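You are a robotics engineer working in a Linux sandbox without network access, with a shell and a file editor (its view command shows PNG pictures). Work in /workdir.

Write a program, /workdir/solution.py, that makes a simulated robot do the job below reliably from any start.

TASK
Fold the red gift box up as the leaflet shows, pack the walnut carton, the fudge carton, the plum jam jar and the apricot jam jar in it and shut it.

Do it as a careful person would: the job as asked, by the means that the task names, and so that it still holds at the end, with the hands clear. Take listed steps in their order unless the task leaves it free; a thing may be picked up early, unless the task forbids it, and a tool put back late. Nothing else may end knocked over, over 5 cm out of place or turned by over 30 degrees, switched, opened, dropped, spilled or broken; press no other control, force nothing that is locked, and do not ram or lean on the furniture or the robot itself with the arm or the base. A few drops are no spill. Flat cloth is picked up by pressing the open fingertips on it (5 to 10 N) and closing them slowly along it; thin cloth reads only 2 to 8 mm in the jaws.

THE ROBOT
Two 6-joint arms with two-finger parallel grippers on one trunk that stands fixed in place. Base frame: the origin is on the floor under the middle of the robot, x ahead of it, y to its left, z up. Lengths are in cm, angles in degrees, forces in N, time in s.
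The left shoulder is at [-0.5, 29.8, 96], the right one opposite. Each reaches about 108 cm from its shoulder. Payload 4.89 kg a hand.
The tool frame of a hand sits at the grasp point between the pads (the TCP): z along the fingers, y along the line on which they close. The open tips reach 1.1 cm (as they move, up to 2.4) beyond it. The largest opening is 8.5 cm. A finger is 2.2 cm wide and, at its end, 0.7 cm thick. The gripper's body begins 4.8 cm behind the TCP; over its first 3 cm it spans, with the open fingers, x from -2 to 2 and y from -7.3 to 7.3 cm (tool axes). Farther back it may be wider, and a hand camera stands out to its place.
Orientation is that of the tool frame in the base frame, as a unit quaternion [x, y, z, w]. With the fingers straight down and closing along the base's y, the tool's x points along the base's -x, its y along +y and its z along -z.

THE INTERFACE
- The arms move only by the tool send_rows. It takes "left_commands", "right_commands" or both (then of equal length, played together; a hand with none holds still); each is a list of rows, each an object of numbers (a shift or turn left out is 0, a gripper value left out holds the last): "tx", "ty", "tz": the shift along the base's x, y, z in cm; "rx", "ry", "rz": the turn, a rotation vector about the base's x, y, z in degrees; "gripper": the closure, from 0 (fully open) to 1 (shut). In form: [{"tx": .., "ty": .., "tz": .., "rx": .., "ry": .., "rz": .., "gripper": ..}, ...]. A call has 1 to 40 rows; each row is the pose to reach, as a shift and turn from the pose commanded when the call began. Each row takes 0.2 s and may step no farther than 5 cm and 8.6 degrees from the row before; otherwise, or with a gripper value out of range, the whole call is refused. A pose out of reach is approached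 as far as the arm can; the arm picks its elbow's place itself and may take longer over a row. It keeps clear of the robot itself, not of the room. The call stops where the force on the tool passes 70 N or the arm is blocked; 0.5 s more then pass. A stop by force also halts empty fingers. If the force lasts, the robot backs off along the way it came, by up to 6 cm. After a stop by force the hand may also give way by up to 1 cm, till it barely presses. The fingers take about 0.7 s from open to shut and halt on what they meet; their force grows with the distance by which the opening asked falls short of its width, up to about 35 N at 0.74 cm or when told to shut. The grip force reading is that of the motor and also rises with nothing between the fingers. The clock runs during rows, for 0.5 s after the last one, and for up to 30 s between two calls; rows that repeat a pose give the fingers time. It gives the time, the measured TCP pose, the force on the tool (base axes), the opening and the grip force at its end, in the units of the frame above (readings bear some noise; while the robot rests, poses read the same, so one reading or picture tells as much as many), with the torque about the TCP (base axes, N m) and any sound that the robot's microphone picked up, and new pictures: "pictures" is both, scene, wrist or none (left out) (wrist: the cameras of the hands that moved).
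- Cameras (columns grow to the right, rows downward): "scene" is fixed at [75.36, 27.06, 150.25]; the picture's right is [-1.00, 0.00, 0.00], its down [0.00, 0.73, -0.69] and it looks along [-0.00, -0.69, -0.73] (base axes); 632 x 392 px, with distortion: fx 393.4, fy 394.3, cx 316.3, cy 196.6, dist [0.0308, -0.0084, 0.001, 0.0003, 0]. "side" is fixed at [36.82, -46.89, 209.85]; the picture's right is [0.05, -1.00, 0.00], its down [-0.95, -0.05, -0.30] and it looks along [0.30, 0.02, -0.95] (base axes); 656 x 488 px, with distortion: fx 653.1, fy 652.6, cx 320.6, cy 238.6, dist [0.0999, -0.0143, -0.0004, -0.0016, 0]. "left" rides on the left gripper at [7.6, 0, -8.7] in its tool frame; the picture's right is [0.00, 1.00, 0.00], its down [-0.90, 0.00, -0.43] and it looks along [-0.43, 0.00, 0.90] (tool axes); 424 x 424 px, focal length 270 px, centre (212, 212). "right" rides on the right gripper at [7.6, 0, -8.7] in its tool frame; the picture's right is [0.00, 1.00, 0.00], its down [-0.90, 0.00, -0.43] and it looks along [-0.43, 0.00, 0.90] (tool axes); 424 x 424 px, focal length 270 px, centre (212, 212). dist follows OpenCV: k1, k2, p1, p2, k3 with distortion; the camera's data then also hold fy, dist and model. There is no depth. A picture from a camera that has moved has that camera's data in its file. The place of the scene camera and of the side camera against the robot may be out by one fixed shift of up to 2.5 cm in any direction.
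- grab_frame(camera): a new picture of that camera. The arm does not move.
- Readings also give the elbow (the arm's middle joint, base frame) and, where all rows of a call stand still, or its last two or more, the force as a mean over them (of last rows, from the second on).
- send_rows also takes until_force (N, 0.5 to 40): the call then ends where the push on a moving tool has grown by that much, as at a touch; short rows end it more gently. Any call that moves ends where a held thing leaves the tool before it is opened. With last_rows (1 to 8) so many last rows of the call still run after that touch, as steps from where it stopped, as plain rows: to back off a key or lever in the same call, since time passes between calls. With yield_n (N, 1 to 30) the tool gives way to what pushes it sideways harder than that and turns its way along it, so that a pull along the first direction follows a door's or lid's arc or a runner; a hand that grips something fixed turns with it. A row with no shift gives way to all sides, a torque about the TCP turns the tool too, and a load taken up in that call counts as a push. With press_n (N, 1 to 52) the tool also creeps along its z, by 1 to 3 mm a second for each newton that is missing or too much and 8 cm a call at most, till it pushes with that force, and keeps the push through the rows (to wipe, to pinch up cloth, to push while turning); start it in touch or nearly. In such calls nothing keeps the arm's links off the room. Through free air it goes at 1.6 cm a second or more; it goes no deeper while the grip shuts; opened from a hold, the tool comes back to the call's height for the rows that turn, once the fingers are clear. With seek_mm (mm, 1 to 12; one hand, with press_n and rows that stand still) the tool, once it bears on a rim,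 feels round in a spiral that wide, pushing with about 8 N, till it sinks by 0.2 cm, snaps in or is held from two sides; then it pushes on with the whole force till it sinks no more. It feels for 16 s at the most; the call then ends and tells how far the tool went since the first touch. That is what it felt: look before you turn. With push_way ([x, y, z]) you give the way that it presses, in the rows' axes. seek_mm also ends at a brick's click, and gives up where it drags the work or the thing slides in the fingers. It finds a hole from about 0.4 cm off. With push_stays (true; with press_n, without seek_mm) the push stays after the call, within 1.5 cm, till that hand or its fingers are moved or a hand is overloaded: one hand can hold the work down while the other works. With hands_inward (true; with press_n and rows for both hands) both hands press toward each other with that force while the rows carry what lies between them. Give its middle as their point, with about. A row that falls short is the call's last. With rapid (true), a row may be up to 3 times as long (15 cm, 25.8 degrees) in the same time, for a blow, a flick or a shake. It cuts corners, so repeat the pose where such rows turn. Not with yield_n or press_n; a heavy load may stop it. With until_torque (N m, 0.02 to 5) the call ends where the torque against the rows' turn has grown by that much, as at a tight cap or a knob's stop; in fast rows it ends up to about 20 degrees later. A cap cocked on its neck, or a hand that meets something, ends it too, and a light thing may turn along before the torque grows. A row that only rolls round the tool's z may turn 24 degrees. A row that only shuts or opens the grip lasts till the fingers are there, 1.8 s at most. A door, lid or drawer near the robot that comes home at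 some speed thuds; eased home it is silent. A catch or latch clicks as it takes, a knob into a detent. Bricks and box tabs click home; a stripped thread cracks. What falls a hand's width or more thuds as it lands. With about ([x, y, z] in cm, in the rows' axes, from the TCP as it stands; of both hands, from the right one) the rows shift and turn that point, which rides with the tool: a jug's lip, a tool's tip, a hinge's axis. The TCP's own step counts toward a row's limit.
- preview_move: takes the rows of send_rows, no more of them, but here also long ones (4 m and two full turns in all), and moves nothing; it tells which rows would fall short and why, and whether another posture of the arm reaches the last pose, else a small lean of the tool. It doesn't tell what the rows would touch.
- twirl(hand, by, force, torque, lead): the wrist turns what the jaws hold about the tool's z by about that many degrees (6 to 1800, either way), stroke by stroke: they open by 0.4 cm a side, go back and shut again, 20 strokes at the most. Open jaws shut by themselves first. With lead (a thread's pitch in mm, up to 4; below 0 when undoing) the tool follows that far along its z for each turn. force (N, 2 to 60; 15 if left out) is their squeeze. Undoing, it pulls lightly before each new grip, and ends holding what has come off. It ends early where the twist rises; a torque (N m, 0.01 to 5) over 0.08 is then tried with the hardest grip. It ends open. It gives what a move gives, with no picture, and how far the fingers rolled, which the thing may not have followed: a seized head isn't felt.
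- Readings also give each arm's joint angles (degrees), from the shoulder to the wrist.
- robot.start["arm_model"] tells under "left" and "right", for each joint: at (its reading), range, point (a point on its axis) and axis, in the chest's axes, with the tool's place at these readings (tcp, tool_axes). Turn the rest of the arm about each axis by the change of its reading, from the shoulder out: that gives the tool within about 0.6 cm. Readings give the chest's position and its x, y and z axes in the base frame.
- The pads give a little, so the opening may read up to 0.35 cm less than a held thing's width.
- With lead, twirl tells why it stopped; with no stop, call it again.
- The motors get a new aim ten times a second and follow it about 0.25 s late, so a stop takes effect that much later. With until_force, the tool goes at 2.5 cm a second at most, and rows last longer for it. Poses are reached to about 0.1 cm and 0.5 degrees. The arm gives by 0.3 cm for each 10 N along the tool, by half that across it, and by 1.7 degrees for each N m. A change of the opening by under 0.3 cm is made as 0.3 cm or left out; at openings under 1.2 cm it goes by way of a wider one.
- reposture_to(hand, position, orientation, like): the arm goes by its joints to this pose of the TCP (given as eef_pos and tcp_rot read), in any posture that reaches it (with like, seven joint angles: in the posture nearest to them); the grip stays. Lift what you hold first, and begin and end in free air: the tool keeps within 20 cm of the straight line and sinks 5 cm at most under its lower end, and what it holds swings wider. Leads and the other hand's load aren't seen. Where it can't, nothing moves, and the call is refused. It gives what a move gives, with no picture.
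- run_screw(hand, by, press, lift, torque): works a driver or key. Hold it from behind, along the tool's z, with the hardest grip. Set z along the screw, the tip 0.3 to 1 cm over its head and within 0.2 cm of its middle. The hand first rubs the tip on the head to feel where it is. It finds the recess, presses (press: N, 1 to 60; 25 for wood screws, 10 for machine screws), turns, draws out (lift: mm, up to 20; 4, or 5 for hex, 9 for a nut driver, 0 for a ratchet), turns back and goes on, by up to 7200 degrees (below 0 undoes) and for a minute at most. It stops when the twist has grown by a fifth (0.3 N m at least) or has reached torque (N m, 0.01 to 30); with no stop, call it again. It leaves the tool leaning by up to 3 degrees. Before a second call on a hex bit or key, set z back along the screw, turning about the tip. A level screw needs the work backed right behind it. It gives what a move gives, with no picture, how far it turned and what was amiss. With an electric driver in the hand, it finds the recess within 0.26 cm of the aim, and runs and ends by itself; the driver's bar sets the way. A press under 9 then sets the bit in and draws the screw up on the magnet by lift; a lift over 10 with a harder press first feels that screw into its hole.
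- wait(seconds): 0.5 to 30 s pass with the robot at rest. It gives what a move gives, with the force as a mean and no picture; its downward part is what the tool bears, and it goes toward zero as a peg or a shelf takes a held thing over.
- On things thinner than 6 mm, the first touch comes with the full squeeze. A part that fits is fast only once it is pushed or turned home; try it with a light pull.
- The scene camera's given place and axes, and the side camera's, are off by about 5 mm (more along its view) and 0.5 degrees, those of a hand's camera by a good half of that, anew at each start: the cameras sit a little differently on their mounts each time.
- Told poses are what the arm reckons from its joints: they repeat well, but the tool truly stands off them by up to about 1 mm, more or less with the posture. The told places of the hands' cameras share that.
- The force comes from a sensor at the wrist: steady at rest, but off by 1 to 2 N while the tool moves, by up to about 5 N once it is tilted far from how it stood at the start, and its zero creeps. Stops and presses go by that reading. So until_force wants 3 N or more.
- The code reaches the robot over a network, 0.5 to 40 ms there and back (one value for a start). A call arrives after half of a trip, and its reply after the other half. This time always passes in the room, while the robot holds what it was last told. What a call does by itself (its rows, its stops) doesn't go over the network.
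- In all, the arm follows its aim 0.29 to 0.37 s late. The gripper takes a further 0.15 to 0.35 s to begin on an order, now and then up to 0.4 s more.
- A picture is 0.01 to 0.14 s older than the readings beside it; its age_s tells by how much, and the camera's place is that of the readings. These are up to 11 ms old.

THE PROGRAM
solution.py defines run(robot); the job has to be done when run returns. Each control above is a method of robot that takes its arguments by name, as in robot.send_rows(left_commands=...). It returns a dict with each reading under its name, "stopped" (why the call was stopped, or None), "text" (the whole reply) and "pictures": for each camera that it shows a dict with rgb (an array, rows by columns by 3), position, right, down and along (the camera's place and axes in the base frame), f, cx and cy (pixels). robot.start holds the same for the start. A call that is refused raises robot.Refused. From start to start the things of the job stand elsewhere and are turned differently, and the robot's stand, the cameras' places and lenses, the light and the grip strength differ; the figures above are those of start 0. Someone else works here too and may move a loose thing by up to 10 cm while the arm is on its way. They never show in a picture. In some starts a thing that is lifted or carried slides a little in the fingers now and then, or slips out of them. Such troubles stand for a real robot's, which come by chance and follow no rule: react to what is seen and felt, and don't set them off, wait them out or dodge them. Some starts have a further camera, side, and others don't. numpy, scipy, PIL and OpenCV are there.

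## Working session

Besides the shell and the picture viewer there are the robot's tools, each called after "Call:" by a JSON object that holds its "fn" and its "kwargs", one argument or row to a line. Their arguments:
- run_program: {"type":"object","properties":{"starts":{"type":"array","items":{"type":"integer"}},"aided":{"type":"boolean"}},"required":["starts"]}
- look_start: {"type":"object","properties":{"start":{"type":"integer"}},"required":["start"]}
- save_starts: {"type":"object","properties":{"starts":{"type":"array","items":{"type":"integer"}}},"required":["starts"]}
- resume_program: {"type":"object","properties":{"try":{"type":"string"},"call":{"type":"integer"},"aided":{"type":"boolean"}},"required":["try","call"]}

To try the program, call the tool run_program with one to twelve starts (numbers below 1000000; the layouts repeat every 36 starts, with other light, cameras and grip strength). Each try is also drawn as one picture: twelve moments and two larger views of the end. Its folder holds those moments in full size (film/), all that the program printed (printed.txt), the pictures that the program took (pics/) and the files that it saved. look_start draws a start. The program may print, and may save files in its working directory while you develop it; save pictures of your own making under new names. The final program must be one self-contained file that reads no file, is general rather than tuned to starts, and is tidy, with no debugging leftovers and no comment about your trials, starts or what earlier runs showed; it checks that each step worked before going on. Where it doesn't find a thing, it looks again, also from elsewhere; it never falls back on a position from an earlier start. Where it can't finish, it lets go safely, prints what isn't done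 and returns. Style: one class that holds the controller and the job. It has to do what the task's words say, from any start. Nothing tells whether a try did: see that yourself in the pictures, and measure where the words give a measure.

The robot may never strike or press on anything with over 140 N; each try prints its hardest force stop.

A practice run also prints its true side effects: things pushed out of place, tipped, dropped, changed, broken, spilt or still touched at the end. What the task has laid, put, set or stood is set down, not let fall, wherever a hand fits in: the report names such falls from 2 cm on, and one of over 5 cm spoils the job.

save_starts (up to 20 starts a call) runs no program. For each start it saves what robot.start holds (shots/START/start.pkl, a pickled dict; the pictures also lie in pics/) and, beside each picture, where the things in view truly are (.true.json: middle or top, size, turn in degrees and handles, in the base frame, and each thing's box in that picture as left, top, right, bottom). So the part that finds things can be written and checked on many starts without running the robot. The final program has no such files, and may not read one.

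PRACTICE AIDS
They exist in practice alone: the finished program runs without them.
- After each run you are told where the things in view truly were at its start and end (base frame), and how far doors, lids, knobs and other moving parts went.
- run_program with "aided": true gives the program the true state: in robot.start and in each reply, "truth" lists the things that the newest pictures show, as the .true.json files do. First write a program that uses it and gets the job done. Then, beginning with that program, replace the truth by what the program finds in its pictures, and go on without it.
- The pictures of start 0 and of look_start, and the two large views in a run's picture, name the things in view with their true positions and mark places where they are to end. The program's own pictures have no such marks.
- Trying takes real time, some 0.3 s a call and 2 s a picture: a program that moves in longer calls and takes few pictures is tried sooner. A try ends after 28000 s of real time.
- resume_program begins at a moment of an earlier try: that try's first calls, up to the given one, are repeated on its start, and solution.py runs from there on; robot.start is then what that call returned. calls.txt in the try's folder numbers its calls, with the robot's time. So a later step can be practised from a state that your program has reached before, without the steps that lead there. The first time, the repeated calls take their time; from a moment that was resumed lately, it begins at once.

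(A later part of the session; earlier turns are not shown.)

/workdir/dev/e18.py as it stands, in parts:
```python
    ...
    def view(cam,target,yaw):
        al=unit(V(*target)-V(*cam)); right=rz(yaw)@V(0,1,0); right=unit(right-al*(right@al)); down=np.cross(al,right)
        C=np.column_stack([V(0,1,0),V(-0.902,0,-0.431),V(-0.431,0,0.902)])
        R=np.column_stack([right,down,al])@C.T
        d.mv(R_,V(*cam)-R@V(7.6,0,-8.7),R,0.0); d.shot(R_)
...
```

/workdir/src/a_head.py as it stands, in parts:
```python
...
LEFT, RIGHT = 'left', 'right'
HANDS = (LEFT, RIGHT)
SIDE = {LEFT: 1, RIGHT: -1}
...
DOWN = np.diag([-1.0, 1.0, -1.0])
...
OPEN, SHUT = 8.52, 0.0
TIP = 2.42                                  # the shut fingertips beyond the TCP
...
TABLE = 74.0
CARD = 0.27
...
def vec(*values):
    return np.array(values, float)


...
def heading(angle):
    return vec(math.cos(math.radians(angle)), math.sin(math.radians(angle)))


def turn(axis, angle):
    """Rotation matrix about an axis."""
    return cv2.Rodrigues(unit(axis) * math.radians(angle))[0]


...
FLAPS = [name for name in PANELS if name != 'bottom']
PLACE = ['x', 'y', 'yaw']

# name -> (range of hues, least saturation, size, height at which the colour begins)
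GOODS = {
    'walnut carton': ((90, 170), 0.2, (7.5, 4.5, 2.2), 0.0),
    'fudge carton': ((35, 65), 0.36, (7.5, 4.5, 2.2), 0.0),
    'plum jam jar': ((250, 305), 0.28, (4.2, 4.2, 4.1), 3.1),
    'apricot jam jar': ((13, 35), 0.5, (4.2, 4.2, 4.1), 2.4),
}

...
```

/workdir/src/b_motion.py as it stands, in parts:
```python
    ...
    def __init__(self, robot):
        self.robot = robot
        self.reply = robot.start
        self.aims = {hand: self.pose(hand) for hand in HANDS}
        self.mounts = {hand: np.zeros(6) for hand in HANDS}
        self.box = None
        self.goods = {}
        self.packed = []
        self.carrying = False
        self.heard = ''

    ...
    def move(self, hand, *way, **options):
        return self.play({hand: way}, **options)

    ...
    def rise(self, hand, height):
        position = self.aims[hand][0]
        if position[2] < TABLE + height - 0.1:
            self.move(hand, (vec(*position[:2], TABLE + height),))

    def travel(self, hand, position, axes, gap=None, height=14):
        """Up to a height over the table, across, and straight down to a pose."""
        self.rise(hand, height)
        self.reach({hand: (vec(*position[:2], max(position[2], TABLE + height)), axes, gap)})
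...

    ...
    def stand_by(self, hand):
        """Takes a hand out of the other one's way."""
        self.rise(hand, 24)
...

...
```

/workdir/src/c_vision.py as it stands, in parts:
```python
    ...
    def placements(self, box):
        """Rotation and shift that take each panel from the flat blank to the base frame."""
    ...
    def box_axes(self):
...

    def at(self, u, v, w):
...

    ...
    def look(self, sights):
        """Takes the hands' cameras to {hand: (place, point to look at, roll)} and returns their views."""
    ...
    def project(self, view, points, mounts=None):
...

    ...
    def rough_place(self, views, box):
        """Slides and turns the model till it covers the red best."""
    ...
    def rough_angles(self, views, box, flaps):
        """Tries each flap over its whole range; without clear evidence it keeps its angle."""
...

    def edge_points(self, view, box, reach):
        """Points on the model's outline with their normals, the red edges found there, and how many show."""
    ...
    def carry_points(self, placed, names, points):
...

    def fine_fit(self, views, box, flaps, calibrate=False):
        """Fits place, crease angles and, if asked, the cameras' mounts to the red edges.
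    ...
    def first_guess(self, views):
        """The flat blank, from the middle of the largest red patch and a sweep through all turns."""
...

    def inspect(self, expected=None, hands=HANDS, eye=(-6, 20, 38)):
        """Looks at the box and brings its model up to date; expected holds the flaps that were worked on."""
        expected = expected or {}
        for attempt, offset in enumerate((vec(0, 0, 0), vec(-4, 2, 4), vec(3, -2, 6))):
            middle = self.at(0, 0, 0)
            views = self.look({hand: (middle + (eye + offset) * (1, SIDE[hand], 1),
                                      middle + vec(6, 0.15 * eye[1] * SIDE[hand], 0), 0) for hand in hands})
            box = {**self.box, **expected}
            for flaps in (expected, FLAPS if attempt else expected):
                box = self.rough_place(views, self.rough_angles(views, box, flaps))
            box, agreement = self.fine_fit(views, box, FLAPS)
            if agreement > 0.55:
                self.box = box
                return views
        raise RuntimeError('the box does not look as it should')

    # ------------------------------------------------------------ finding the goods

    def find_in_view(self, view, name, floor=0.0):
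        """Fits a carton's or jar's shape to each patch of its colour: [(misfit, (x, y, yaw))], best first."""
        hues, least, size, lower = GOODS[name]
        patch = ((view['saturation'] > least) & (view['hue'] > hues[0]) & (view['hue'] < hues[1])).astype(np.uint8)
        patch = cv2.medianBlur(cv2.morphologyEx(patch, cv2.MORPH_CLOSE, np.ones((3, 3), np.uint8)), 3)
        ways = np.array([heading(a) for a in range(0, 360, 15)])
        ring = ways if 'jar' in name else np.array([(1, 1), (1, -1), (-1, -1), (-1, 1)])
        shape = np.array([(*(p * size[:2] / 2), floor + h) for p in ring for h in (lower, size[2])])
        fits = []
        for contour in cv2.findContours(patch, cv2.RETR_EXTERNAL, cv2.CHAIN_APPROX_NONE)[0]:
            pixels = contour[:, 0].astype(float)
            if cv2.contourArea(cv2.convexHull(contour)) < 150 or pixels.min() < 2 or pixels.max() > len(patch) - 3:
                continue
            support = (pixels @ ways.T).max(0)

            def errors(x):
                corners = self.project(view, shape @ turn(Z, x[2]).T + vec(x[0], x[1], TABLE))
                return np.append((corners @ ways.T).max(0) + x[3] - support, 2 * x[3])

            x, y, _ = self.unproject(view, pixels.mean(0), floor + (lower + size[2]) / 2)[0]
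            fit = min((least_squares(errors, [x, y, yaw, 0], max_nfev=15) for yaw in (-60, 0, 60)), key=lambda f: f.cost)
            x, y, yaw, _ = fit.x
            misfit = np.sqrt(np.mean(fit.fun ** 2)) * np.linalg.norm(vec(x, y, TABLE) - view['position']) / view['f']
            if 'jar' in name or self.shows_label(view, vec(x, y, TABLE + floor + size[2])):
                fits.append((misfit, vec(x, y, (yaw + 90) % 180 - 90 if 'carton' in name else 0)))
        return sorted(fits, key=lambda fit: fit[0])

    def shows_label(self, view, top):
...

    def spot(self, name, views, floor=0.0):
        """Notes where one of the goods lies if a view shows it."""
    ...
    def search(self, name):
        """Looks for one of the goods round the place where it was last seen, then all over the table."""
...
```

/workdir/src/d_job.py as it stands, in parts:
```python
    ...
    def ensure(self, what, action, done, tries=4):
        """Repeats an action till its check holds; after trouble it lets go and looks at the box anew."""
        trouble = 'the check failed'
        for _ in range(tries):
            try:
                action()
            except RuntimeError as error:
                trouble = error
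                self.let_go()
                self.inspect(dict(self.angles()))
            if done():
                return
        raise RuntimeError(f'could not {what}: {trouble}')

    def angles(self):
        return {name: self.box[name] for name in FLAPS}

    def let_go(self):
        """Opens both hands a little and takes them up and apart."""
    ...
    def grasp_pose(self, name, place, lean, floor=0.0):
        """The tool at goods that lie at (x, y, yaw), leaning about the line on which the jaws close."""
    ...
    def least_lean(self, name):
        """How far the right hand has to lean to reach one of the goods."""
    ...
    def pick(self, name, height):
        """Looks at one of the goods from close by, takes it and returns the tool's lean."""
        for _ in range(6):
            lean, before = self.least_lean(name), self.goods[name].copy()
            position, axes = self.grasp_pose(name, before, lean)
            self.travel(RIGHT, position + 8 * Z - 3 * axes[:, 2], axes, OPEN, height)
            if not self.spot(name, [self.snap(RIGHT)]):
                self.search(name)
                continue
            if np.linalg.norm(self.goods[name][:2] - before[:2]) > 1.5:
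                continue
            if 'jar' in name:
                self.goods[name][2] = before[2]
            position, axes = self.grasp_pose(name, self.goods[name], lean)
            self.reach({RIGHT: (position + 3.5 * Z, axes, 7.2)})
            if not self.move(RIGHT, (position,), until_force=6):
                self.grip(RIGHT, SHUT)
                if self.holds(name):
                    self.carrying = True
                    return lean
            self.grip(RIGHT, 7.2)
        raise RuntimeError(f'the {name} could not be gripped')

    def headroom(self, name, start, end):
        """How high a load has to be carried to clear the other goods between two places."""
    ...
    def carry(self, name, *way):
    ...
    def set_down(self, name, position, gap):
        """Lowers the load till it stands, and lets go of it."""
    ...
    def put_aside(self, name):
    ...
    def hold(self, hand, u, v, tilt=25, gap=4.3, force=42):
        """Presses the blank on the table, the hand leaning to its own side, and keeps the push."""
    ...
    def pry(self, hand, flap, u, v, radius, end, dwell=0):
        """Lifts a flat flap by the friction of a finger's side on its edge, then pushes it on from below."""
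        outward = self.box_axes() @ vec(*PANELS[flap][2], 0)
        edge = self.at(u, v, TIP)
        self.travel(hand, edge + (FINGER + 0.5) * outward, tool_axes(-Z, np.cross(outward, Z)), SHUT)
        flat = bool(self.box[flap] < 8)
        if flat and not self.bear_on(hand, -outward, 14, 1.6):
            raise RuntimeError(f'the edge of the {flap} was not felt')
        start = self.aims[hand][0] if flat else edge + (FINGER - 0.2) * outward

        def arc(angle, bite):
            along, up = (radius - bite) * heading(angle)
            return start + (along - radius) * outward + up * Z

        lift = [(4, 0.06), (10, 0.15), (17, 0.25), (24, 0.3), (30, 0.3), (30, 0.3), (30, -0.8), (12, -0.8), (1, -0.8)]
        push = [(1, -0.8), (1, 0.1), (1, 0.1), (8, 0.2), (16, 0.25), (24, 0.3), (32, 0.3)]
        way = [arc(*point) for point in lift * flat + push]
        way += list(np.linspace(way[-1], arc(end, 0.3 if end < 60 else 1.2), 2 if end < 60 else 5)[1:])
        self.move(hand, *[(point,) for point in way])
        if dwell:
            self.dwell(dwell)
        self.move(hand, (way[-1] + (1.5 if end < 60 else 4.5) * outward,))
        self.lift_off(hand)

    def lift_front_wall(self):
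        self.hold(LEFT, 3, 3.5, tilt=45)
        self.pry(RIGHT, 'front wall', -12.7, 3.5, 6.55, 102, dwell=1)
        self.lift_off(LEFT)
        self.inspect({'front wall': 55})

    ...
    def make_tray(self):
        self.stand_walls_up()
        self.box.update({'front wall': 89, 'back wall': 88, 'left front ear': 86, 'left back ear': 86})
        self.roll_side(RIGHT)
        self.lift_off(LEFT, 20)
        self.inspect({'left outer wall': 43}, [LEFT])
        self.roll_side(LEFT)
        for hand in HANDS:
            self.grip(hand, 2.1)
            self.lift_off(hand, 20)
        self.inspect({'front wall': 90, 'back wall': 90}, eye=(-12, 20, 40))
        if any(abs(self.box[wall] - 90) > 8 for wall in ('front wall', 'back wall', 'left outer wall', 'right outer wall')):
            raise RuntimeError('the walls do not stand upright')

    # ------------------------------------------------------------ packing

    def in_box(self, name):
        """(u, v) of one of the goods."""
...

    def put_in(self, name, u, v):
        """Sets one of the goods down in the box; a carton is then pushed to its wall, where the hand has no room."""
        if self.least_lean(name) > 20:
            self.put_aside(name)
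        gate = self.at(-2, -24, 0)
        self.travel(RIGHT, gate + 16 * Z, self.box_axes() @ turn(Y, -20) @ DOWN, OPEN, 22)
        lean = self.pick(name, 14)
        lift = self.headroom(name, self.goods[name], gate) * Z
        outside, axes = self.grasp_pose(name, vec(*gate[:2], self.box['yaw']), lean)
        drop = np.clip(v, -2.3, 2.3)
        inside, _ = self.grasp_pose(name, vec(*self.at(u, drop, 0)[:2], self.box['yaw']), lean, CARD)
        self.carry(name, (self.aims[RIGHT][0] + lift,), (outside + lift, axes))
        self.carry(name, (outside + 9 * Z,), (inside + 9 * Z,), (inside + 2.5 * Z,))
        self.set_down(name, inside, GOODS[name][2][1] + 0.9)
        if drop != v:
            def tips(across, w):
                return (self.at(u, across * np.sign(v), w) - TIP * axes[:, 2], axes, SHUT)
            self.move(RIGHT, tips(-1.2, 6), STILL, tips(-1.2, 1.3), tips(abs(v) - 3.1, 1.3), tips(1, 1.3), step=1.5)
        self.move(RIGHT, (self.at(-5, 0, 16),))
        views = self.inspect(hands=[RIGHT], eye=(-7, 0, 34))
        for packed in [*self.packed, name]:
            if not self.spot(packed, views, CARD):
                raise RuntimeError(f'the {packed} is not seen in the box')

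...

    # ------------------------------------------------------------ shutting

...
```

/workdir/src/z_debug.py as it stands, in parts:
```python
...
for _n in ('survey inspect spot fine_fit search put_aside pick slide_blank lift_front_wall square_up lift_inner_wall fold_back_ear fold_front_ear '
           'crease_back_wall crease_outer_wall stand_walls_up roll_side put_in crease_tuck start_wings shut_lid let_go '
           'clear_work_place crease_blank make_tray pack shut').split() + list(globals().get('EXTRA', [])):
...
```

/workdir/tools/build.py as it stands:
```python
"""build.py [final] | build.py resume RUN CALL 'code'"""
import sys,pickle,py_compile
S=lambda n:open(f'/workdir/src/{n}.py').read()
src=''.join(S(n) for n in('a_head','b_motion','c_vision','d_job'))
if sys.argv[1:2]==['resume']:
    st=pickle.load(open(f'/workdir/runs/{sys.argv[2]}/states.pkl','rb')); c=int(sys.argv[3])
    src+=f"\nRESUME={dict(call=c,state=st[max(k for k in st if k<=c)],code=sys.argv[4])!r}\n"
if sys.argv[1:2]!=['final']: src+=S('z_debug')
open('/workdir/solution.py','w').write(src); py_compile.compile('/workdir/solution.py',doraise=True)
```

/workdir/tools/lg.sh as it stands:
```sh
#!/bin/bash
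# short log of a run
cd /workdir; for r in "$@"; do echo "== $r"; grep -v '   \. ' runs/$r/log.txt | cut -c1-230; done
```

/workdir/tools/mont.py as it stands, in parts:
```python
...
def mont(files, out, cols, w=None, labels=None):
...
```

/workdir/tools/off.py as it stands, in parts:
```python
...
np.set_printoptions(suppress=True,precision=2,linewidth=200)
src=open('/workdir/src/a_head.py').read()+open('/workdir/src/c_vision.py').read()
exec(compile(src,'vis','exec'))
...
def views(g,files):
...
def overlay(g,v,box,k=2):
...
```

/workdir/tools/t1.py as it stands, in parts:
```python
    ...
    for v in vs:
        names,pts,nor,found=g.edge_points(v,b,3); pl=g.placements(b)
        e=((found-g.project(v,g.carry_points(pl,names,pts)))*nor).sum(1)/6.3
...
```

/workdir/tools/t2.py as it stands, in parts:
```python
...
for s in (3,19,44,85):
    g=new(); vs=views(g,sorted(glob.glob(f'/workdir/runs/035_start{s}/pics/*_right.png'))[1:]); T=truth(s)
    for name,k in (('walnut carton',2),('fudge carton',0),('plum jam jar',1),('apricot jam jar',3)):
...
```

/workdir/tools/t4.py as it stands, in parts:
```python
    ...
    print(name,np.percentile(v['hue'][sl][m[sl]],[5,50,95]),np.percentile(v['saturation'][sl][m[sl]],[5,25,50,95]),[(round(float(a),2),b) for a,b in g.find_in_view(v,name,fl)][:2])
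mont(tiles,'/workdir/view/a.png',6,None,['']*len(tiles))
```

```bash
cd /workdir; python3 - <<'EOF'
import re
p='src/a_head.py'; s=open(p).read()
s=s.replace("""# name -> (range of hues, least saturation, size, height at which the colour begins)
GOODS = {
    'walnut carton': ((90, 170), 0.2, (7.5, 4.5, 2.2), 0.0),
    'fudge carton': ((35, 65), 0.36, (7.5, 4.5, 2.2), 0.0),
    'plum jam jar': ((250, 305), 0.28, (4.2, 4.2, 4.1), 3.1),
    'apricot jam jar': ((13, 35), 0.5, (4.2, 4.2, 4.1), 2.4),
}""","""# name -> (range of hues, least saturations to try, size, height at which the colour begins)
GOODS = {
    'walnut carton': ((80, 170), (0.2, 0.13, 0.08), (7.5, 4.5, 2.2), 0.0),
    'fudge carton': ((31, 65), (0.45, 0.36, 0.28), (7.5, 4.5, 2.2), 0.0),
    'plum jam jar': ((250, 310), (0.28, 0.18), (4.2, 4.2, 4.1), 3.1),
    'apricot jam jar': ((13, 35), (0.6, 0.5, 0.4), (4.2, 4.2, 4.1), 2.4),
}""")
open(p,'w').write(s)
p='src/c_vision.py'; s=open(p).read()
old=s[s.index("    def find_in_view"):s.index("        ways = np.array([heading(a) for a in range(0, 360, 15)])")]
new='''    def patches(self, view, name):
        """Outlines of the whole patches that have the colour of one of the goods."""
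        (low, high), saturations = GOODS[name][:2]
        for least in saturations:
            mask = ((view['saturation'] > least) & (view['hue'] > low) & (view['hue'] < high)).astype(np.uint8)
            mask = cv2.morphologyEx(mask, cv2.MORPH_CLOSE, np.ones((3, 3), np.uint8))
            mask = cv2.morphologyEx(mask, cv2.MORPH_OPEN, np.ones((5, 5) if 'jar' in name else (3, 3), np.uint8))
            for contour in cv2.findContours(mask, cv2.RETR_EXTERNAL, cv2.CHAIN_APPROX_NONE)[0]:
                if cv2.contourArea(cv2.convexHull(contour)) > 150 and 1 < contour.min() and contour.max() < len(mask) - 2:
                    yield contour[:, 0].astype(float)

    def find_in_view(self, view, name, floor=0.0):
        """Fits a carton's or jar's shape to each patch of its colour: [(misfit, (x, y, yaw))], best first."""
        size, lower = GOODS[name][2:]
'''
s=s.replace(old,new)
old=s[s.index("        for contour in cv2.findContours(patch"):s.index("            support = (pixels @ ways.T).max(0)")]
s=s.replace(old,"        for pixels in self.patches(view, name):\n")
open(p,'w').write(s)
EOF
cd tools; sed -i 's/m2=m&(v\[.saturation.\]>GOODS\[name\]\[1\])/m2=m\&(v["saturation"]>GOODS[name][1][-1])/' t4.py; python3 t4.py; sed -i 's/names,pts,nor,found=g.edge_points(v,b,3)/names,pts,nor,found,_=g.edge_points(v,b,3)/; /^for k,v in res/,$d' t1.py; python3 t1.py
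```

```text
walnut carton [ 83.06 101.06 112.04] [0.11 0.15 0.23 0.38] [(0.17, array([ 68.99, -18.25,  -1.8 ])), (0.33, array([ 69.19, -18.08,  -3.76]))]
fudge carton [31.43 36.88 40.53] [0.17 0.21 0.46 0.72] [(0.12, array([ 68.97, -28.72,   0.82])), (0.12, array([ 68.97, -28.72,   0.82]))]
walnut carton [ 82.96 104.39 114.87] [0.2  0.29 0.33 0.41] [(0.26, array([ 69.04, -17.67,  -1.41])), (0.26, array([ 69.04, -17.67,  -1.41]))]
walnut carton [ 84.93 104.08 113.66] [0.12 0.18 0.27 0.37] [(0.16, array([ 70.18, -18.07,  -0.89])), (0.27, array([ 70.31, -17.95,  -2.65]))]
plum jam jar [278.61 284.44 300.07] [0.46 0.47 0.48 0.6 ] [(0.07, array([ 72.65, -23.76,   0.  ])), (0.07, array([ 72.65, -23.76,   0.  ]))]
apricot jam jar [14.72 20.59 34.42] [0.17 0.44 0.55 0.81] [(0.09, array([ 67.93, -23.64,   0.  ])), (0.1, array([ 67.99, -23.65,   0.  ]))]
fudge carton [33.11 38.67 43.46] [0.14 0.17 0.44 0.71] [(0.1, array([ 70.14, -29.39,  -0.46])), (0.1, array([ 70.14, -29.39,  -0.46]))]
walnut carton [ 95.53 112.4  119.92] [0.2  0.34 0.38 0.48] [(0.12, array([ 65.11, -68.98,   0.26])), (0.12, array([ 65.1 , -68.98,   0.26]))]
3 [ 79.9  -30.89  -0.45] [80.0, -30.9, 74.1] -1.0 0.9047619047619048 0.071 [-0.04  0.21  0.   -0.08  0.12 -0.09] 0.4 0.6s
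    walnut - 0.41[-0.64 -0.01 -5.48](0.44) 0.18[ 0.03  0.04 -1.41](0.18) - -
    fudge  0.11[ 0.08 -0.04  1.56](0.14) - - 0.12[ 0.   -0.08  0.41](0.15) 0.10[-0.01 -0.01 -0.16](0.13)
    plum j - 0.08[-0.09 -0.23](0.11) 0.04[-0.1  -0.11](0.08) - -
    aprico 0.06[-0.02  0.03](0.06) 0.41[-3.56 95.74] - 0.07[0.05 0.13](0.08) -
19 [ 72.56 -30.64 -17.89] [72.6, -30.6, 74.1] -18.0 0.456 0.058 [-0.06  0.02  0.44 -0.   -0.13 -0.38] 0.4 0.5s
    walnut 0.45[-0.2   0.39  6.75](0.47) 0.13[0.01 0.07 0.22](0.15) 0.12[-0.18  0.17 -1.12](0.15) - 0.27[ 0.07 -0.32  6.2 ](0.27)
    fudge  0.10[-0.07 -0.07  0.68](0.12) - - 0.14[-0.05 -0.06  0.45](0.15) 0.11[-0.13 -0.02  0.12](0.12)
    plum j - 0.08[ 0.03 -0.16](0.13) 0.08[-0.13  0.09](0.09) - -
    aprico 0.06[-0.2   0.07](0.06) 0.41[-10.82  96.98] - 0.07[-0.07  0.2 ](0.08) -
27 [ 73.53 -31.15  19.92] [73.6, -31.2, 74.1] 20.0 0.8936170212765957 0.063 [ 0.21 -0.38 -0.06  0.18  0.05 -0.  ] 0.4 0.5s
    walnut - 0.21[-0.07  0.37  0.94](0.21) 0.14[ 0.    0.08 -1.3 ](0.14) - 0.16[-0.06  0.12  0.25](0.18)
    fudge  0.13[-0.12  0.03 -0.94](0.17) - - 0.12[-0.15  0.01 -0.56](0.18) 0.12[-0.19  0.13  0.38](0.14)
    plum j - 0.08[-0.24 -0.15](0.10) 0.06[-0.16 -0.08](0.08) - -
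    aprico 0.05[-0.13  0.16](0.07) 0.45[ -7.09 101.89] - 0.09[-0.08  0.29](0.12) -
44 [ 73.94 -27.16   3.72] [73.9, -27.1, 74.1] 4.0 0.924812030075188 0.064 [-0.04 -0.09  0.24  0.08  0.21  0.18] 0.4 0.5s
    walnut - 0.18[0.26 0.26 0.35](0.40) 0.15[ 0.28  0.04 -1.2 ](0.16) - 0.21[0.14 0.11 1.41](0.21)
    fudge  0.12[ 0.2  -0.09 -0.14](0.13) - - 0.13[ 0.14 -0.17  0.82](0.16) 0.11[ 0.13 -0.14 -1.19](0.14)
    plum j - 0.07[-0.   -0.22](0.11) 0.06[-0.07 -0.11](0.09) - -
    aprico 0.05[-0.08  0.09](0.07) 0.43[-14.62 101.38] - 0.07[0.03 0.19](0.09) -
52 [ 76.31 -33.76   2.07] [76.3, -33.9, 74.1] 2.0 0.9111111111111111 0.065 [-0.23  0.03 -0.25 -0.08 -0.02 -0.06] 0.3 0.5s
    walnut - 0.16[ 0.18  0.38 -0.71](0.17) 0.11[ 0.15  0.21 -1.37](0.12) - 0.14[0.09 0.25 0.45](0.16)
    fudge  0.11[0.03 0.09 1.19](0.14) - - 0.13[-0.    0.07  0.21](0.15) 0.08[0.01 0.19 0.18](0.11)
    plum j - 0.08[ 0.07 -0.15](0.09) 0.04[ 0.06 -0.04](0.08) - -
    aprico 0.05[-0.2   0.25](0.07) 0.41[-15.11  98.53] - 0.08[-0.12  0.45](0.08) -
85 [ 77.17 -33.33   8.78] [77.2, -33.4, 74.1] 9.0 0.9181286549707602 0.07 [-0.1  -0.09  0.78 -0.04 -0.09 -0.03] 0.4 0.5s
    walnut - 0.18[ 0.03  0.34 -2.07](0.19) 0.18[0.15 0.09 0.26](0.18) - 0.15[-0.    0.14 -1.87](0.17)
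    fudge  0.11[0.17 0.04 0.03](0.15) - - 0.12[0.09 0.04 0.3 ](0.14) 0.10[ 0.08  0.05 -0.03](0.13)
    plum j - 0.09[-0.19 -0.03](0.11) 0.07[-0.1   0.02](0.07) - -
    aprico 0.03[ 0.06 -0.01](0.07) 0.39[ 3.87 97.72] - 0.52[1.05 0.39](0.55) -
```

```bash
cd /workdir/tools; cat > t5.py <<'EOF'
from off import *
from mont import mont
s=19
g=new(); vs=views(g,sorted(glob.glob(f'/workdir/runs/035_start{s}/pics/*_right.png'))[1:])
b=g.first_guess(vs[-1:]); b=g.rough_place(vs,b); b,n=g.fine_fit(vs,b,[],True)
for v in vs:
    names,pts,nor,found,show=g.edge_points(v,b,3); pl=g.placements(b)
    e=((found-g.project(v,g.carry_points(pl,names,pts)))*nor).sum(1)
    print(len(e),show,(abs(e)<1.2).sum(),np.median(e))
mont([overlay(g,v,b) for v in vs],'/workdir/view/a.png',3,560,['']*5)
EOF
python3 t5.py
```

```text
146 152 144 0.1543047422749775
177 180 177 0.03618812552181816
112 113 54 0.9430785141529929
192 194 190 0.07607567289784445
175 175 175 0.06884312609485162
```

View /workdir/view/a.png

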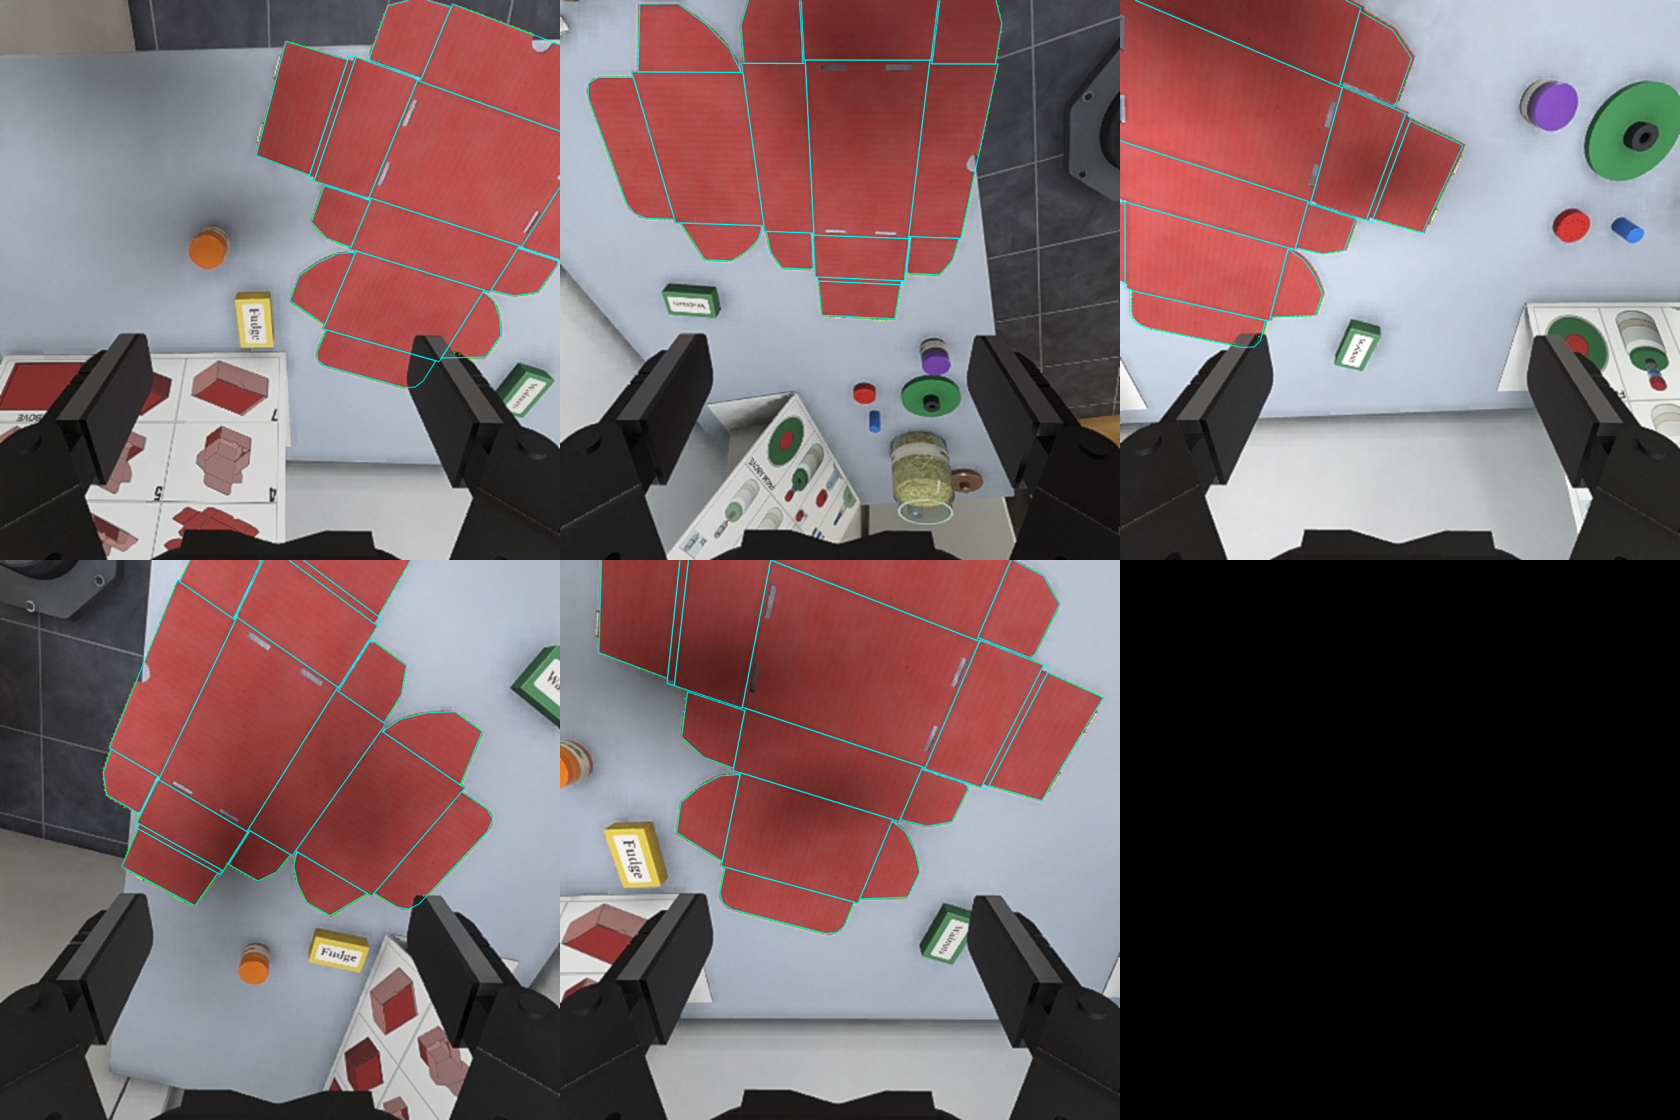

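```bash
cd /workdir; python3 - <<'EOF'
p='src/a_head.py'; s=open(p).read()
s=s.replace("""        self.goods = {}
        self.packed = []
""","""        self.locked = {}
        self.goods = {}
""")
s=s.replace("""PLACE = ['x', 'y', 'yaw']
""","""TRAY = [name for name in FLAPS if name.split()[-1] in ('wall', 'ear', 'rim')]
PLACE = ['x', 'y', 'yaw']
""")
s=s.replace("""    'apricot jam jar': ((13, 35), (0.6, 0.5, 0.4), (4.2, 4.2, 4.1), 2.4),
}
""","""    'apricot jam jar': ((13, 35), (0.6, 0.5, 0.4), (4.2, 4.2, 4.1), 2.4),
}
PACKED_AT = dict(zip(GOODS, ((0.4, 5.2), (0.4, -5.2), (2.8, 0.0), (-2.0, 0.0))))  # (u, v) in the box
""")
open(p,'w').write(s)

p='src/c_vision.py'; s=open(p).read()
old=s[s.index("    def inspect("):s.index("    # ------------------------------------------------------------ finding the goods")]
new='''    def inspect(self, expected=None, hands=HANDS, eye=(-6, 20, 38)):
        """Looks at the box and brings its model up to date; expected holds the flaps that were worked on."""
        expected = expected or {}
        loose = [name for name in FLAPS if name not in self.locked]
        for attempt, offset in enumerate((vec(0, 0, 0), vec(-4, 2, 4), vec(3, -2, 6))):
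            middle = self.at(0, 0, 0)
            views = self.look({hand: (middle + (eye + offset) * (1, SIDE[hand], 1),
                                      middle + vec(6, 0.15 * eye[1] * SIDE[hand], 0), 0) for hand in hands})
            box = {**self.box, **expected, **self.locked}
            for flaps in (expected, loose if attempt else expected):
                box = self.rough_place(views, self.rough_angles(views, box, flaps))
            box, agreement = self.fine_fit(views, box, loose)
            if agreement > 0.55:
                self.box = box
                return views
        raise RuntimeError('the box does not look as it should')

'''
s=s.replace(old,new)
s=s.replace("""            if 'jar' in name or self.shows_label(view, vec(x, y, TABLE + floor + size[2])):
""","""            if y < 18 and ('jar' in name or self.shows_label(view, vec(x, y, TABLE + floor + size[2]))):
""")
s=s.replace('''    def find_in_view(self, view, name, floor=0.0):''','''    def find_in_view(self, view, name, floor):''')
open(p,'w').write(s)

p='src/d_job.py'; s=open(p).read()
s=s.replace("""                self.inspect(dict(self.angles()))
""","""                self.inspect({name: self.box[name] for name in FLAPS if name not in self.locked})
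""")
s=s.replace("""    def angles(self):
        return {name: self.box[name] for name in FLAPS}

""","")
s=s.replace("""        for _ in range(6):
            lean, before""","""        for _ in range(6):
            if self.is_inside(name):
                raise RuntimeError(f'the {name} lies in the box')
            lean, before""")
s=s.replace("""        self.hold(LEFT, 3, 3.5, tilt=45)
""","""        self.hold(LEFT, 5, 3.5, tilt=30)
""")
s=s.replace("lift = [(4, 0.06), (10, 0.15), (17, 0.25), (24, 0.3), (30, 0.3), (30, 0.3),","lift = [(4, 0.05), (10, 0.1), (17, 0.17), (24, 0.22), (30, 0.27), (30, 0.27),")
s=s.replace("""            raise RuntimeError('the walls do not stand upright')
""","""            raise RuntimeError('the walls do not stand upright')
        self.locked = dict.fromkeys(TRAY, 90.0)
""")
old=s[s.index("    def put_in(self"):s.index("    # ------------------------------------------------------------ shutting")]
new='''    def is_inside(self, name):
        u, v = self.in_box(name)
        return bool(self.locked) and abs(u) < 6 and abs(v) < 9

    def is_packed(self, name):
        u, v = self.in_box(name)
        return abs(u) < 4.2 and abs(v - PACKED_AT[name][1]) < (0.7 if 'carton' in name else 6)

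    def lift_in(self, name, u, v):
        """Carries one of the goods low over the table, then over the right wall, and sets it down in the box."""
        if self.least_lean(name) > 20:
            self.put_aside(name)
        gate = self.at(-2, -24, 0)
        self.travel(RIGHT, gate + 16 * Z, self.box_axes() @ turn(Y, -20) @ DOWN, OPEN, 22)
        lean = self.pick(name, 14)
        lift = self.headroom(name, self.goods[name], gate) * Z
        outside, axes = self.grasp_pose(name, vec(*gate[:2], self.box['yaw']), lean)
        place = vec(*self.at(u, v, 0)[:2], self.box['yaw'])
        inside, _ = self.grasp_pose(name, place, lean, CARD)
        self.carry(name, (self.aims[RIGHT][0] + lift,), (outside + lift, axes))
        self.carry(name, (outside + 9 * Z,), (inside + 9 * Z,))
        if self.move(RIGHT, (inside + 1.5 * Z,), until_force=8):
            self.rise(RIGHT, 10)
            raise RuntimeError(f'the {name} met something on the way into the box')
        self.set_down(name, inside, GOODS[name][2][1] + 0.9)
        self.goods[name] = place

    def push_to_wall(self, name):
        """Slides a carton to its side wall, where the open hand has no room."""
        (u, v), goal = self.in_box(name), PACKED_AT[name][1]
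        side, axes = np.sign(goal), self.box_axes() @ turn(Y, -20) @ DOWN

        def tips(across, w):
            return self.at(u, across, w) - TIP * axes[:, 2], axes, SHUT

        behind = np.clip(v - 3.5 * side, -2.4, 2.4)
        self.travel(RIGHT, *tips(behind, 6), 10)
        if self.move(RIGHT, tips(behind, 1.3), until_force=6):
            raise RuntimeError(f'there is no room behind the {name}')
        self.move(RIGHT, tips(goal - 3.1 * side, 1.3), tips(side, 1.3), tips(side, 8), step=1.5)

    def find_packed(self, name):
        """Looks for one of the goods in the box and, if it isn't there, on the table."""
        self.move(RIGHT, (self.at(-5, 0, 16),))
        for eye in ((-7, 0, 34), (-5, 6, 32), (-5, -6, 32)):
            if self.spot(name, self.inspect(hands=[RIGHT], eye=eye), CARD):
                return
        self.search(name)

    def put_in(self, name):
        u, v = PACKED_AT[name]
        if not self.is_inside(name):
            self.lift_in(name, u, np.clip(v, -2.3, 2.3))
        if 'carton' in name:
            self.push_to_wall(name)
        self.find_packed(name)

    def pack(self):
        self.stand_by(LEFT)
        for name in GOODS:
            self.ensure(f'pack the {name}', lambda: self.put_in(name), lambda: self.is_packed(name), 6)

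'''
s=s.replace(old,new)
open(p,'w').write(s)
EOF
sed -i 's/put_in crease_tuck/put_in lift_in push_to_wall crease_tuck/' src/z_debug.py
python3 tools/build.py resume 039_start3 382 'g.locked=dict.fromkeys(TRAY,90.0); g.inspect(eye=(-12,20,40)); g.pack(); g.shut(); g.stand_by(LEFT); g.stand_by(RIGHT)'
```

```text
(no output)
```

Call:
{"fn": "resume_program", "kwargs": {
  "try": "039_start3",
  "call": 382,
  "aided": true
}}

```text
start 3: the program crashed; ended at 984 s after 185 calls; force stops 1, the hardest at 70 N; side effects: none; picture: runs/041_start3/film.png
truly, at the start (base frame, cm): red gift box middle [80.0, -30.9, 74.1], turned -91.0 degrees; walnut carton middle [101.9, -11.8, 75.1], turned -87.0 degrees; red gift box inside top [80.4, -30.9, 74.3], turned -91.0 degrees; fudge carton middle [91.0, -53.1, 75.1], turned -90.0 degrees; plum jam jar middle [70.9, -0.2, 76.0], turned -69.0 degrees; apricot jam jar middle [73.4, -59.3, 76.0], turned -103.0 degrees; jar lid middle [72.5, 12.0, 75.3], turned 0.0 degrees; airlock cap middle [83.5, 8.5, 74.8], turned 0.0 degrees; red gift box left inner wall middle [80.2, -10.5, 74.1], turned to 0.0 degrees (shut 90.0, open 0.0); airlock float middle [83.5, 15.5, 75.7], turned 0.0 degrees; red gift box right front ear middle [70.6, -43.0, 74.1], turned to -0.0 degrees (shut 90.0, open 0.0); red gift box left front ear middle [70.8, -18.5, 74.1], turned to -0.0 degrees (shut 90.0, open 0.0); red gift box left wall top middle [80.1, -14.1, 74.1], turned to 0.0 degrees (shut 90.0, open 0.0); sauerkraut jar middle [77.5, 27.0, 80.2], turned -90.0 degrees; red gift box front wall middle [70.6, -30.8, 74.1], turned to 0.0 degrees (shut 90.0, open 0.0); red gift box left outer wall middle [80.1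, -17.7, 74.1], turned to 0.0 degrees (shut 90.0, open 0.0)
truly, at the end (base frame, cm): red gift box middle [70.0, -22.4, 74.1], turned -104.0 degrees; walnut carton middle [70.6, -17.2, 75.4], turned -103.0 degrees; red gift box inside top [70.4, -22.5, 74.3], turned -104.0 degrees; fudge carton middle [69.1, -27.7, 75.4], turned -101.0 degrees; plum jam jar middle [72.8, -23.2, 76.3], turned -113.0 degrees; apricot jam jar middle [67.6, -22.0, 76.3], turned -115.0 degrees; red gift box tuck flap middle [69.2, -22.2, 93.0], turned to 49.1 degrees (shut 90.0, open 0.0); red gift box left lid wing middle [74.5, -13.2, 85.7], turned to 55.9 degrees (shut 90.0, open 0.0); red gift box right lid wing middle [69.6, -32.7, 85.7], turned to 56.1 degrees (shut 90.0, open 0.0); red gift box left wall top middle [72.3, -13.2, 80.7], turned to 92.7 degrees (shut 90.0, open 0.0); red gift box lid middle [73.9, -23.4, 86.4], turned to 20.6 degrees (shut 90.0, open 0.0); red gift box right wall top middle [67.7, -31.6, 80.7], turned to 90.7 degrees (shut 90.0, open 0.0); red gift box left outer wall middle [72.4, -12.9, 77.5], turned to 89.6 degrees (shut 90.0, open 0.0); red gift box left inner wall middle [72.2, -13.6, 77.5], turned to 86.7 degrees (shut 90.0, open 0.0); red gift box left front ear middle [69.1, -12.4, 77.3], turned to 89.5 degrees (shut 90.0, open 0.0); red gift box right outer wall middle [67.6, -32.0, 77.5], turned to 89.6 degrees (shut 90.0, open 0.0)
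truly, parts that move: red gift box left inner wall turns from 90 (shut) to 0 (open) degrees: 0 at the start, 0 to 109.8 on the way, 86.7 at the end; red gift box right front ear turns from 90 (shut) to 0 (open) degrees: -0 at the start, -0 to 103.5 on the way, 89.5 at the end; red gift box left front ear turns from 90 (shut) to 0 (open) degrees: -0 at the start, -0 to 104.8 on the way, 89.5 at the end; red gift box left wall top turns from 90 (shut) to 0 (open) degrees: 0 at the start, -0.1 to 99.2 on the way, 92.7 at the end; red gift box front wall turns from 90 (shut) to 0 (open) degrees: 0 at the start, 0 to 104.5 on the way, 90.2 at the end; red gift box left outer wall turns from 90 (shut) to 0 (open) degrees: 0 at the start, -0.1 to 98.7 on the way, 89.6 at the end; red gift box right outer wall turns from 90 (shut) to 0 (open) degrees: 0.2 at the start, -0.1 to 96.9 on the way, 89.6 at the end; red gift box back wall turns from 90 (shut) to 0 (open) degrees: 0 at the start, 0 to 91.2 on the way, 89.9 at the end
#503 !! start_wings a pose was out of reach
#522 !! start_wings a wing is not between the fingers
#539 !! start_wings a wing is not between the fingers
#556 !! start_wings a wing is not between the fingers
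#567 !! shut could not fold the wings in: a wing is not between the fingers
Traceback (most recent call last):
  File "solution.py", line 1168, in run
    r.n = RESUME['call']; vars(g).update(pickle.loads(RESUME['state'])); exec(RESUME['code'], {**globals(), 'g': g, 'r': r})
                                                                         ~~~~^^^^^^^^^^^^^^^^^^^^^^^^^^^^^^^^^^^^^^^^^^^^^^^
  File "<string>", line 1, in <module>
  File "solution.py", line 1141, in f
    o = inner(self, *a, **k)
  File "solution.py", line 1074, in shut
    self.ensure('fold the wings in', self.start_wings, lambda: self.box['lid'] > 36)
    ~~~~~~~~~~~^^^^^^^^^^^^^^^^^^^^^^^^^^^^^^^^^^^^^^^^^^^^^^^^^^^^^^^^^^^^^^^^^^^^^
  File "solution.py", line 583, in ensure
    raise RuntimeError(f'could not {what}: {trouble}')
RuntimeError: could not fold the wings in: a wing is not between the fingers
```

```bash
cd /workdir; tools/lg.sh 041_start3 | head -60; awk '/> crease_tuck/{f=1} f' runs/041_start3/log.txt | grep '   \. ' | head -42 | cut -c1-330
```

```text
== 041_start3
#385 677s SEE 0.87 [ 68.5  -23.52  -0.94] ([68.5, -23.4], -1.0) fw=90 bw=90 lfe=90/90 lbe=90 low=90/90 lr=90/93 liw=90 rfe=90/90 rbe=90 row=90/90 rr=90/90 riw=90
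#385 677s > pack
#386 680s > put_in walnut carton
#386 680s > lift_in walnut carton 0.4 2.3
#389 682s > pick walnut carton 14
#393 686s SPOT walnut carton [ 65.17 -69.02   0.61] ([65.0, -69.0, 75.1], 0.0, 0)
#403 706s > push_to_wall walnut carton
#411 718s SEE 0.66 [ 68.89 -23.49  -0.9 ] ([68.6, -23.4], -1.0) fw=90/90 bw=90/89 lfe=90/90 lbe=90 low=90 lr=90/93 liw=90/86 rfe=90/90 rbe=90 row=90 rr=90/90 riw=90/90
#411 718s SPOT walnut carton [ 68.66 -18.21  -0.95] ([68.7, -18.2, 75.4], 0.0, 0)
#411 718s > put_in fudge carton
#411 718s > lift_in fudge carton 0.4 -2.3
#414 722s > pick fudge carton 14
#418 725s SPOT fudge carton [ 90.93 -53.18   0.46] ([91.0, -53.1, 75.1], 0.0, 0)
#428 746s > push_to_wall fudge carton
#436 756s SEE 0.77 [ 68.81 -23.46  -0.98] ([68.6, -23.4], -1.0) fw=90/90 bw=90/89 lfe=90/90 lbe=90 low=90 lr=90/93 liw=90/86 rfe=90/90 rbe=90 row=90 rr=90/90 riw=90/90
#436 756s SPOT fudge carton [ 69.39 -28.78   1.79] ([69.4, -28.7, 75.4], 2.0, 0)
#436 756s > put_in plum jam jar
#436 756s > lift_in plum jam jar 2.8 0.0
#441 762s > pick plum jam jar 14
#445 766s SPOT plum jam jar [ 74.12 -78.     0.  ] ([74.3, -78.0, 76.0], -9.0, 0)
#459 791s SEE 0.74 [ 68.8  -23.47  -0.95] ([68.6, -23.4], -1.0) fw=90/90 bw=90/89 lfe=90/90 lbe=90 low=90 lr=90/93 liw=90/86 rfe=90/90 rbe=90 row=90 rr=90/90 riw=90/90
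#459 791s SPOT plum jam jar [ 71.8  -23.57   0.  ] ([71.8, -23.5, 76.3], -10.0, 0)
#459 791s > put_in apricot jam jar
#459 791s > lift_in apricot jam jar -2.0 0.0
#462 795s > pick apricot jam jar 14
#466 798s SPOT apricot jam jar [ 65.   -78.03   0.  ] ([65.3, -78.0, 76.0], -12.0, 0)
#480 824s SEE 0.78 [ 68.84 -23.47  -1.08] ([68.6, -23.4], -1.0) fw=90/90 bw=90/89 lfe=90/90 lbe=90 low=90 lr=90/93 liw=90/86 rfe=90/90 rbe=90 row=90 rr=90/90 riw=90/90
#480 824s SPOT apricot jam jar [ 67.2  -23.54   0.  ] ([67.1, -23.5, 76.3], -14.0, 0)
#480 824s > shut
#480 824s > crease_tuck
#491 845s SEE 0.87 [ 68.58 -23.45  -0.88] ([68.6, -23.4], -1.0) fw=90 bw=90 t=59/61 lfe=90/90 lbe=90 low=90/90 lr=90/93 liw=90 rfe=90/90 rbe=90 row=90/90 rr=90/90 riw=90
#491 845s > start_wings
#503 880s !! start_wings a pose was out of reach
#503 880s > let_go
#514 896s SEE 0.72 [ 68.26 -23.58  -1.28] ([68.4, -23.5], -1.0) fw=90 bw=90 lid=24/22 t=52/56 lfe=90 lbe=90 low=90/90 lr=90/93 liw=90/86 lw=48/80 rfe=90 rbe=90 row=90/90 rr=90/90 riw=90/90 rw=47/81
#514 896s > start_wings
#522 910s !! start_wings a wing is not between the fingers
#522 910s > let_go
#533 925s SEE 0.61 [ 71.34 -23.37  -2.95] ([71.4, -23.3], -3.0) fw=90 bw=90 lid=27/27 t=59/56 lfe=90/90 lbe=90 low=90/90 lr=90/93 liw=90 lw=2/83 rfe=90 rbe=90 row=90/90 rr=90/91 riw=90/89 rw=1/83
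#533 925s > start_wings
#539 939s !! start_wings a wing is not between the fingers
#539 939s > let_go
#550 956s SEE 0.69 [ 71.35 -23.43  -2.94] ([71.4, -23.3], -3.0) fw=90 bw=90 lid=28/27 t=53/56 lfe=90 lbe=90 low=90/90 lr=90/93 liw=90/87 lw=56/83 rfe=90 rbe=90 row=90/90 rr=90/91 riw=90/89 rw=48/83
#550 956s > start_wings
#556 968s !! start_wings a wing is not between the fingers
#556 968s > let_go
#567 984s SEE 0.80 [ 69.87 -22.44 -14.05] ([70.0, -22.4], -14.0) fw=90 bw=90 lid=20/21 t=48/49 lfe=90/90 lbe=90 low=90/90 lr=90/93 liw=90/87 lw=64/56 rfe=90 rbe=90/90 row=90 rr=90/91 riw=90 rw=48/56
#567 984s !! shut could not fold the wings in: a wing is not between the fingers
#481 825s   .  r[2] [ 68.65 -23.46 103.07] F[1.5 0.3 0.3] g8.53 
#482 826s   .  r[3] [ 75.16 -26.57 103.02] F[1.2 0.8 0.6] g0.0 
#483 827s   .  r[2] [ 75.11 -26.58 102.12] F[1.2 0.9 0.5] g0.0 
#484 829s   . {'until_force': 3} r[4] [ 75.1  -26.58 101.08] F[1.  0.9 2. ] g0.0 STOP stopped in row 4 (right hand): the force on the tool changed by as much as was asked; the 
#485 831s   .  r[8] [ 71.66 -26.53 100.81] F[-0.1  0.  14.4] g0.0 
#486 833s   .  r[9] [ 68.2  -26.47  93.61] F[-2.   1.1  2.9] g0.0 
#487 841s   . {'seconds': 7} 
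#488 842s   .  r[4] [ 68.31 -26.49 101.9 ] F[0.3 0.6 0.1] g0.0 
#489 845s   .  l[10] [ 63.93  -7.53 105.85] F[1.4 0.6 1.6] g8.53 r[10] [ 63.95 -39.48 105.77] F[1.9 1.5 0.3] g8.47 
#492 848s   .  l[12] [ 75.76  -7.36 102.03] F[1.6 1.5 3.3] g4.33 
#493 850s   .  l[4] [75.77 -7.39 94.19] F[1.3 1.2 3. ] g4.33 
#494 853s   .  r[12] [ 75.17 -39.77 101.99] F[0.9 1.1 0.2] g4.28 
#495 854s   .  r[4] [ 75.18 -39.77  94.19] F[1.5 1.  0.1] g4.28 
#496 855s   .  l[3] [ 75.44 -10.04  89.96] F[2.4 1.1 2.9] g4.33 r[3] [ 74.98 -37.1   90.02] F[1.3 1.3 0.3] g4.28 
#497 857s   .  l[1] [ 75.46 -10.03  89.96] F[2.7 1.4 2.8] g0.28 r[1] [ 75.04 -37.03  90.01] F[1.8 0.5 0.8] g0.28 
#498 863s   .  l[25] [ 70.42 -15.29  90.16] F[0.8 2.6 0.4] g0.28 r[25] [ 70.21 -31.69  90.25] F[ 0.4 -0.9  2.6] g0.28 
#499 867s   . {'until_force': 15} l[13] [ 64.69 -15.19  83.39] F[2.1 3.2 3.1] g0.28 r[13] [ 64.42 -31.64  83.45] F[-1.3 -0.5  1.5] g0.28 
#500 875s   . {'seconds': 7} 
#501 877s   .  l[2] [ 60.7  -15.4   84.02] F[3.3 0.9 2.9] g1.68 r[2] [ 60.73 -31.24  84.09] F[-3.3  0.3 -1.8] g1.68 
#502 879s   .  l[6] [60.89 -3.3  95.97] F[2.4 0.7 2.4] g1.68 
#503 880s   .  r[6] [ 60.76 -31.25  84.12] F[-3.7  0.3 -2.2] g1.68  TEXT right hand out of reach, approached as far as the arm can: row 1 (row 1: joint 4 at its end (1 is at the shoulder); short by 3.1 cm and 1.0 degrees)
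#504 881s   .  l[1] [60.89 -3.33 95.96] F[2.4 0.7 2. ] g3.2 
#505 882s   .  l[2] [60.9  -3.34 97.47] F[1.6 0.9 2. ] g3.2 
#506 883s   .  l[2] [ 60.94  -3.35 101.99] F[2.1 1.2 2.3] g3.2 
#507 886s   .  l[10] [ 54.99  24.94 104.09] F[0.4 0.3 0.2] g8.53 
#508 887s   .  r[1] [ 60.77 -31.23  84.11] F[-3.5  0.4 -1.6] g3.2 
#509 888s   .  r[2] [ 60.78 -31.25  85.62] F[-4.   0.3 -2. ] g3.2 
#510 890s   .  r[5] [ 60.7  -31.23 101.99] F[-4.1  0.6 -1.5] g3.2 
#511 893s   .  r[12] [ 57.97 -54.93 104.03] F[1.4 0.4 0.2] g8.53 
#512 896s   .  l[10] [ 68.62  -7.93 103.15] F[1.2 1.1 1.4] g8.53 r[10] [ 68.57 -39.   103.18] F[1.  0.9 0.3] g8.53 
#515 899s   .  l[11] [ 64.08  -9.77 102.05] F[3.5 1.7 3.2] g4.33 
#516 900s   .  l[5] [64.04 -9.75 90.73] F[3.  1.3 4. ] g4.33 
#517 903s   .  r[11] [ 63.36 -37.18 102.01] F[-2.2  1.1 -0.4] g4.33 
#518 904s   .  r[3] [ 63.38 -37.21 101.98] F[-2.1  1.  -0.5] g4.33 
#519 906s   .  r[2] [ 63.46 -37.29 101.99] F[-2.5  1.1 -0.8] g4.33 
#520 907s   .  r[5] [ 63.49 -37.28  90.7 ] F[-2.5  1.1 -0.6] g4.33 
#521 908s   .  l[3] [ 67.56 -11.69  87.73] F[2.2 2.2 3.7] g4.33 r[3] [ 67.05 -35.5   87.74] F[-3.   0.2  0.3] g4.33 
#522 910s   .  l[1] [ 67.65 -11.62  87.76] F[2.8 2.5 3.6] g0.0 r[1] [ 67.07 -35.57  87.65] F[-2.1  1.  -0.6] g0.0 
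#523 911s   .  l[1] [ 67.64 -11.62  87.76] F[2.9 1.9 4. ] g1.48 
#524 912s   .  l[2] [ 67.62 -11.65  89.24] F[2.5 1.6 3.4] g1.48 
#525 914s   .  l[4] [ 67.57 -11.66 101.99] F[2.7 2.7 3.4] g1.48 
#526 916s   .  l[11] [ 54.92  24.97 104.05] F[0.1 0.2 0.8] g8.53 
```

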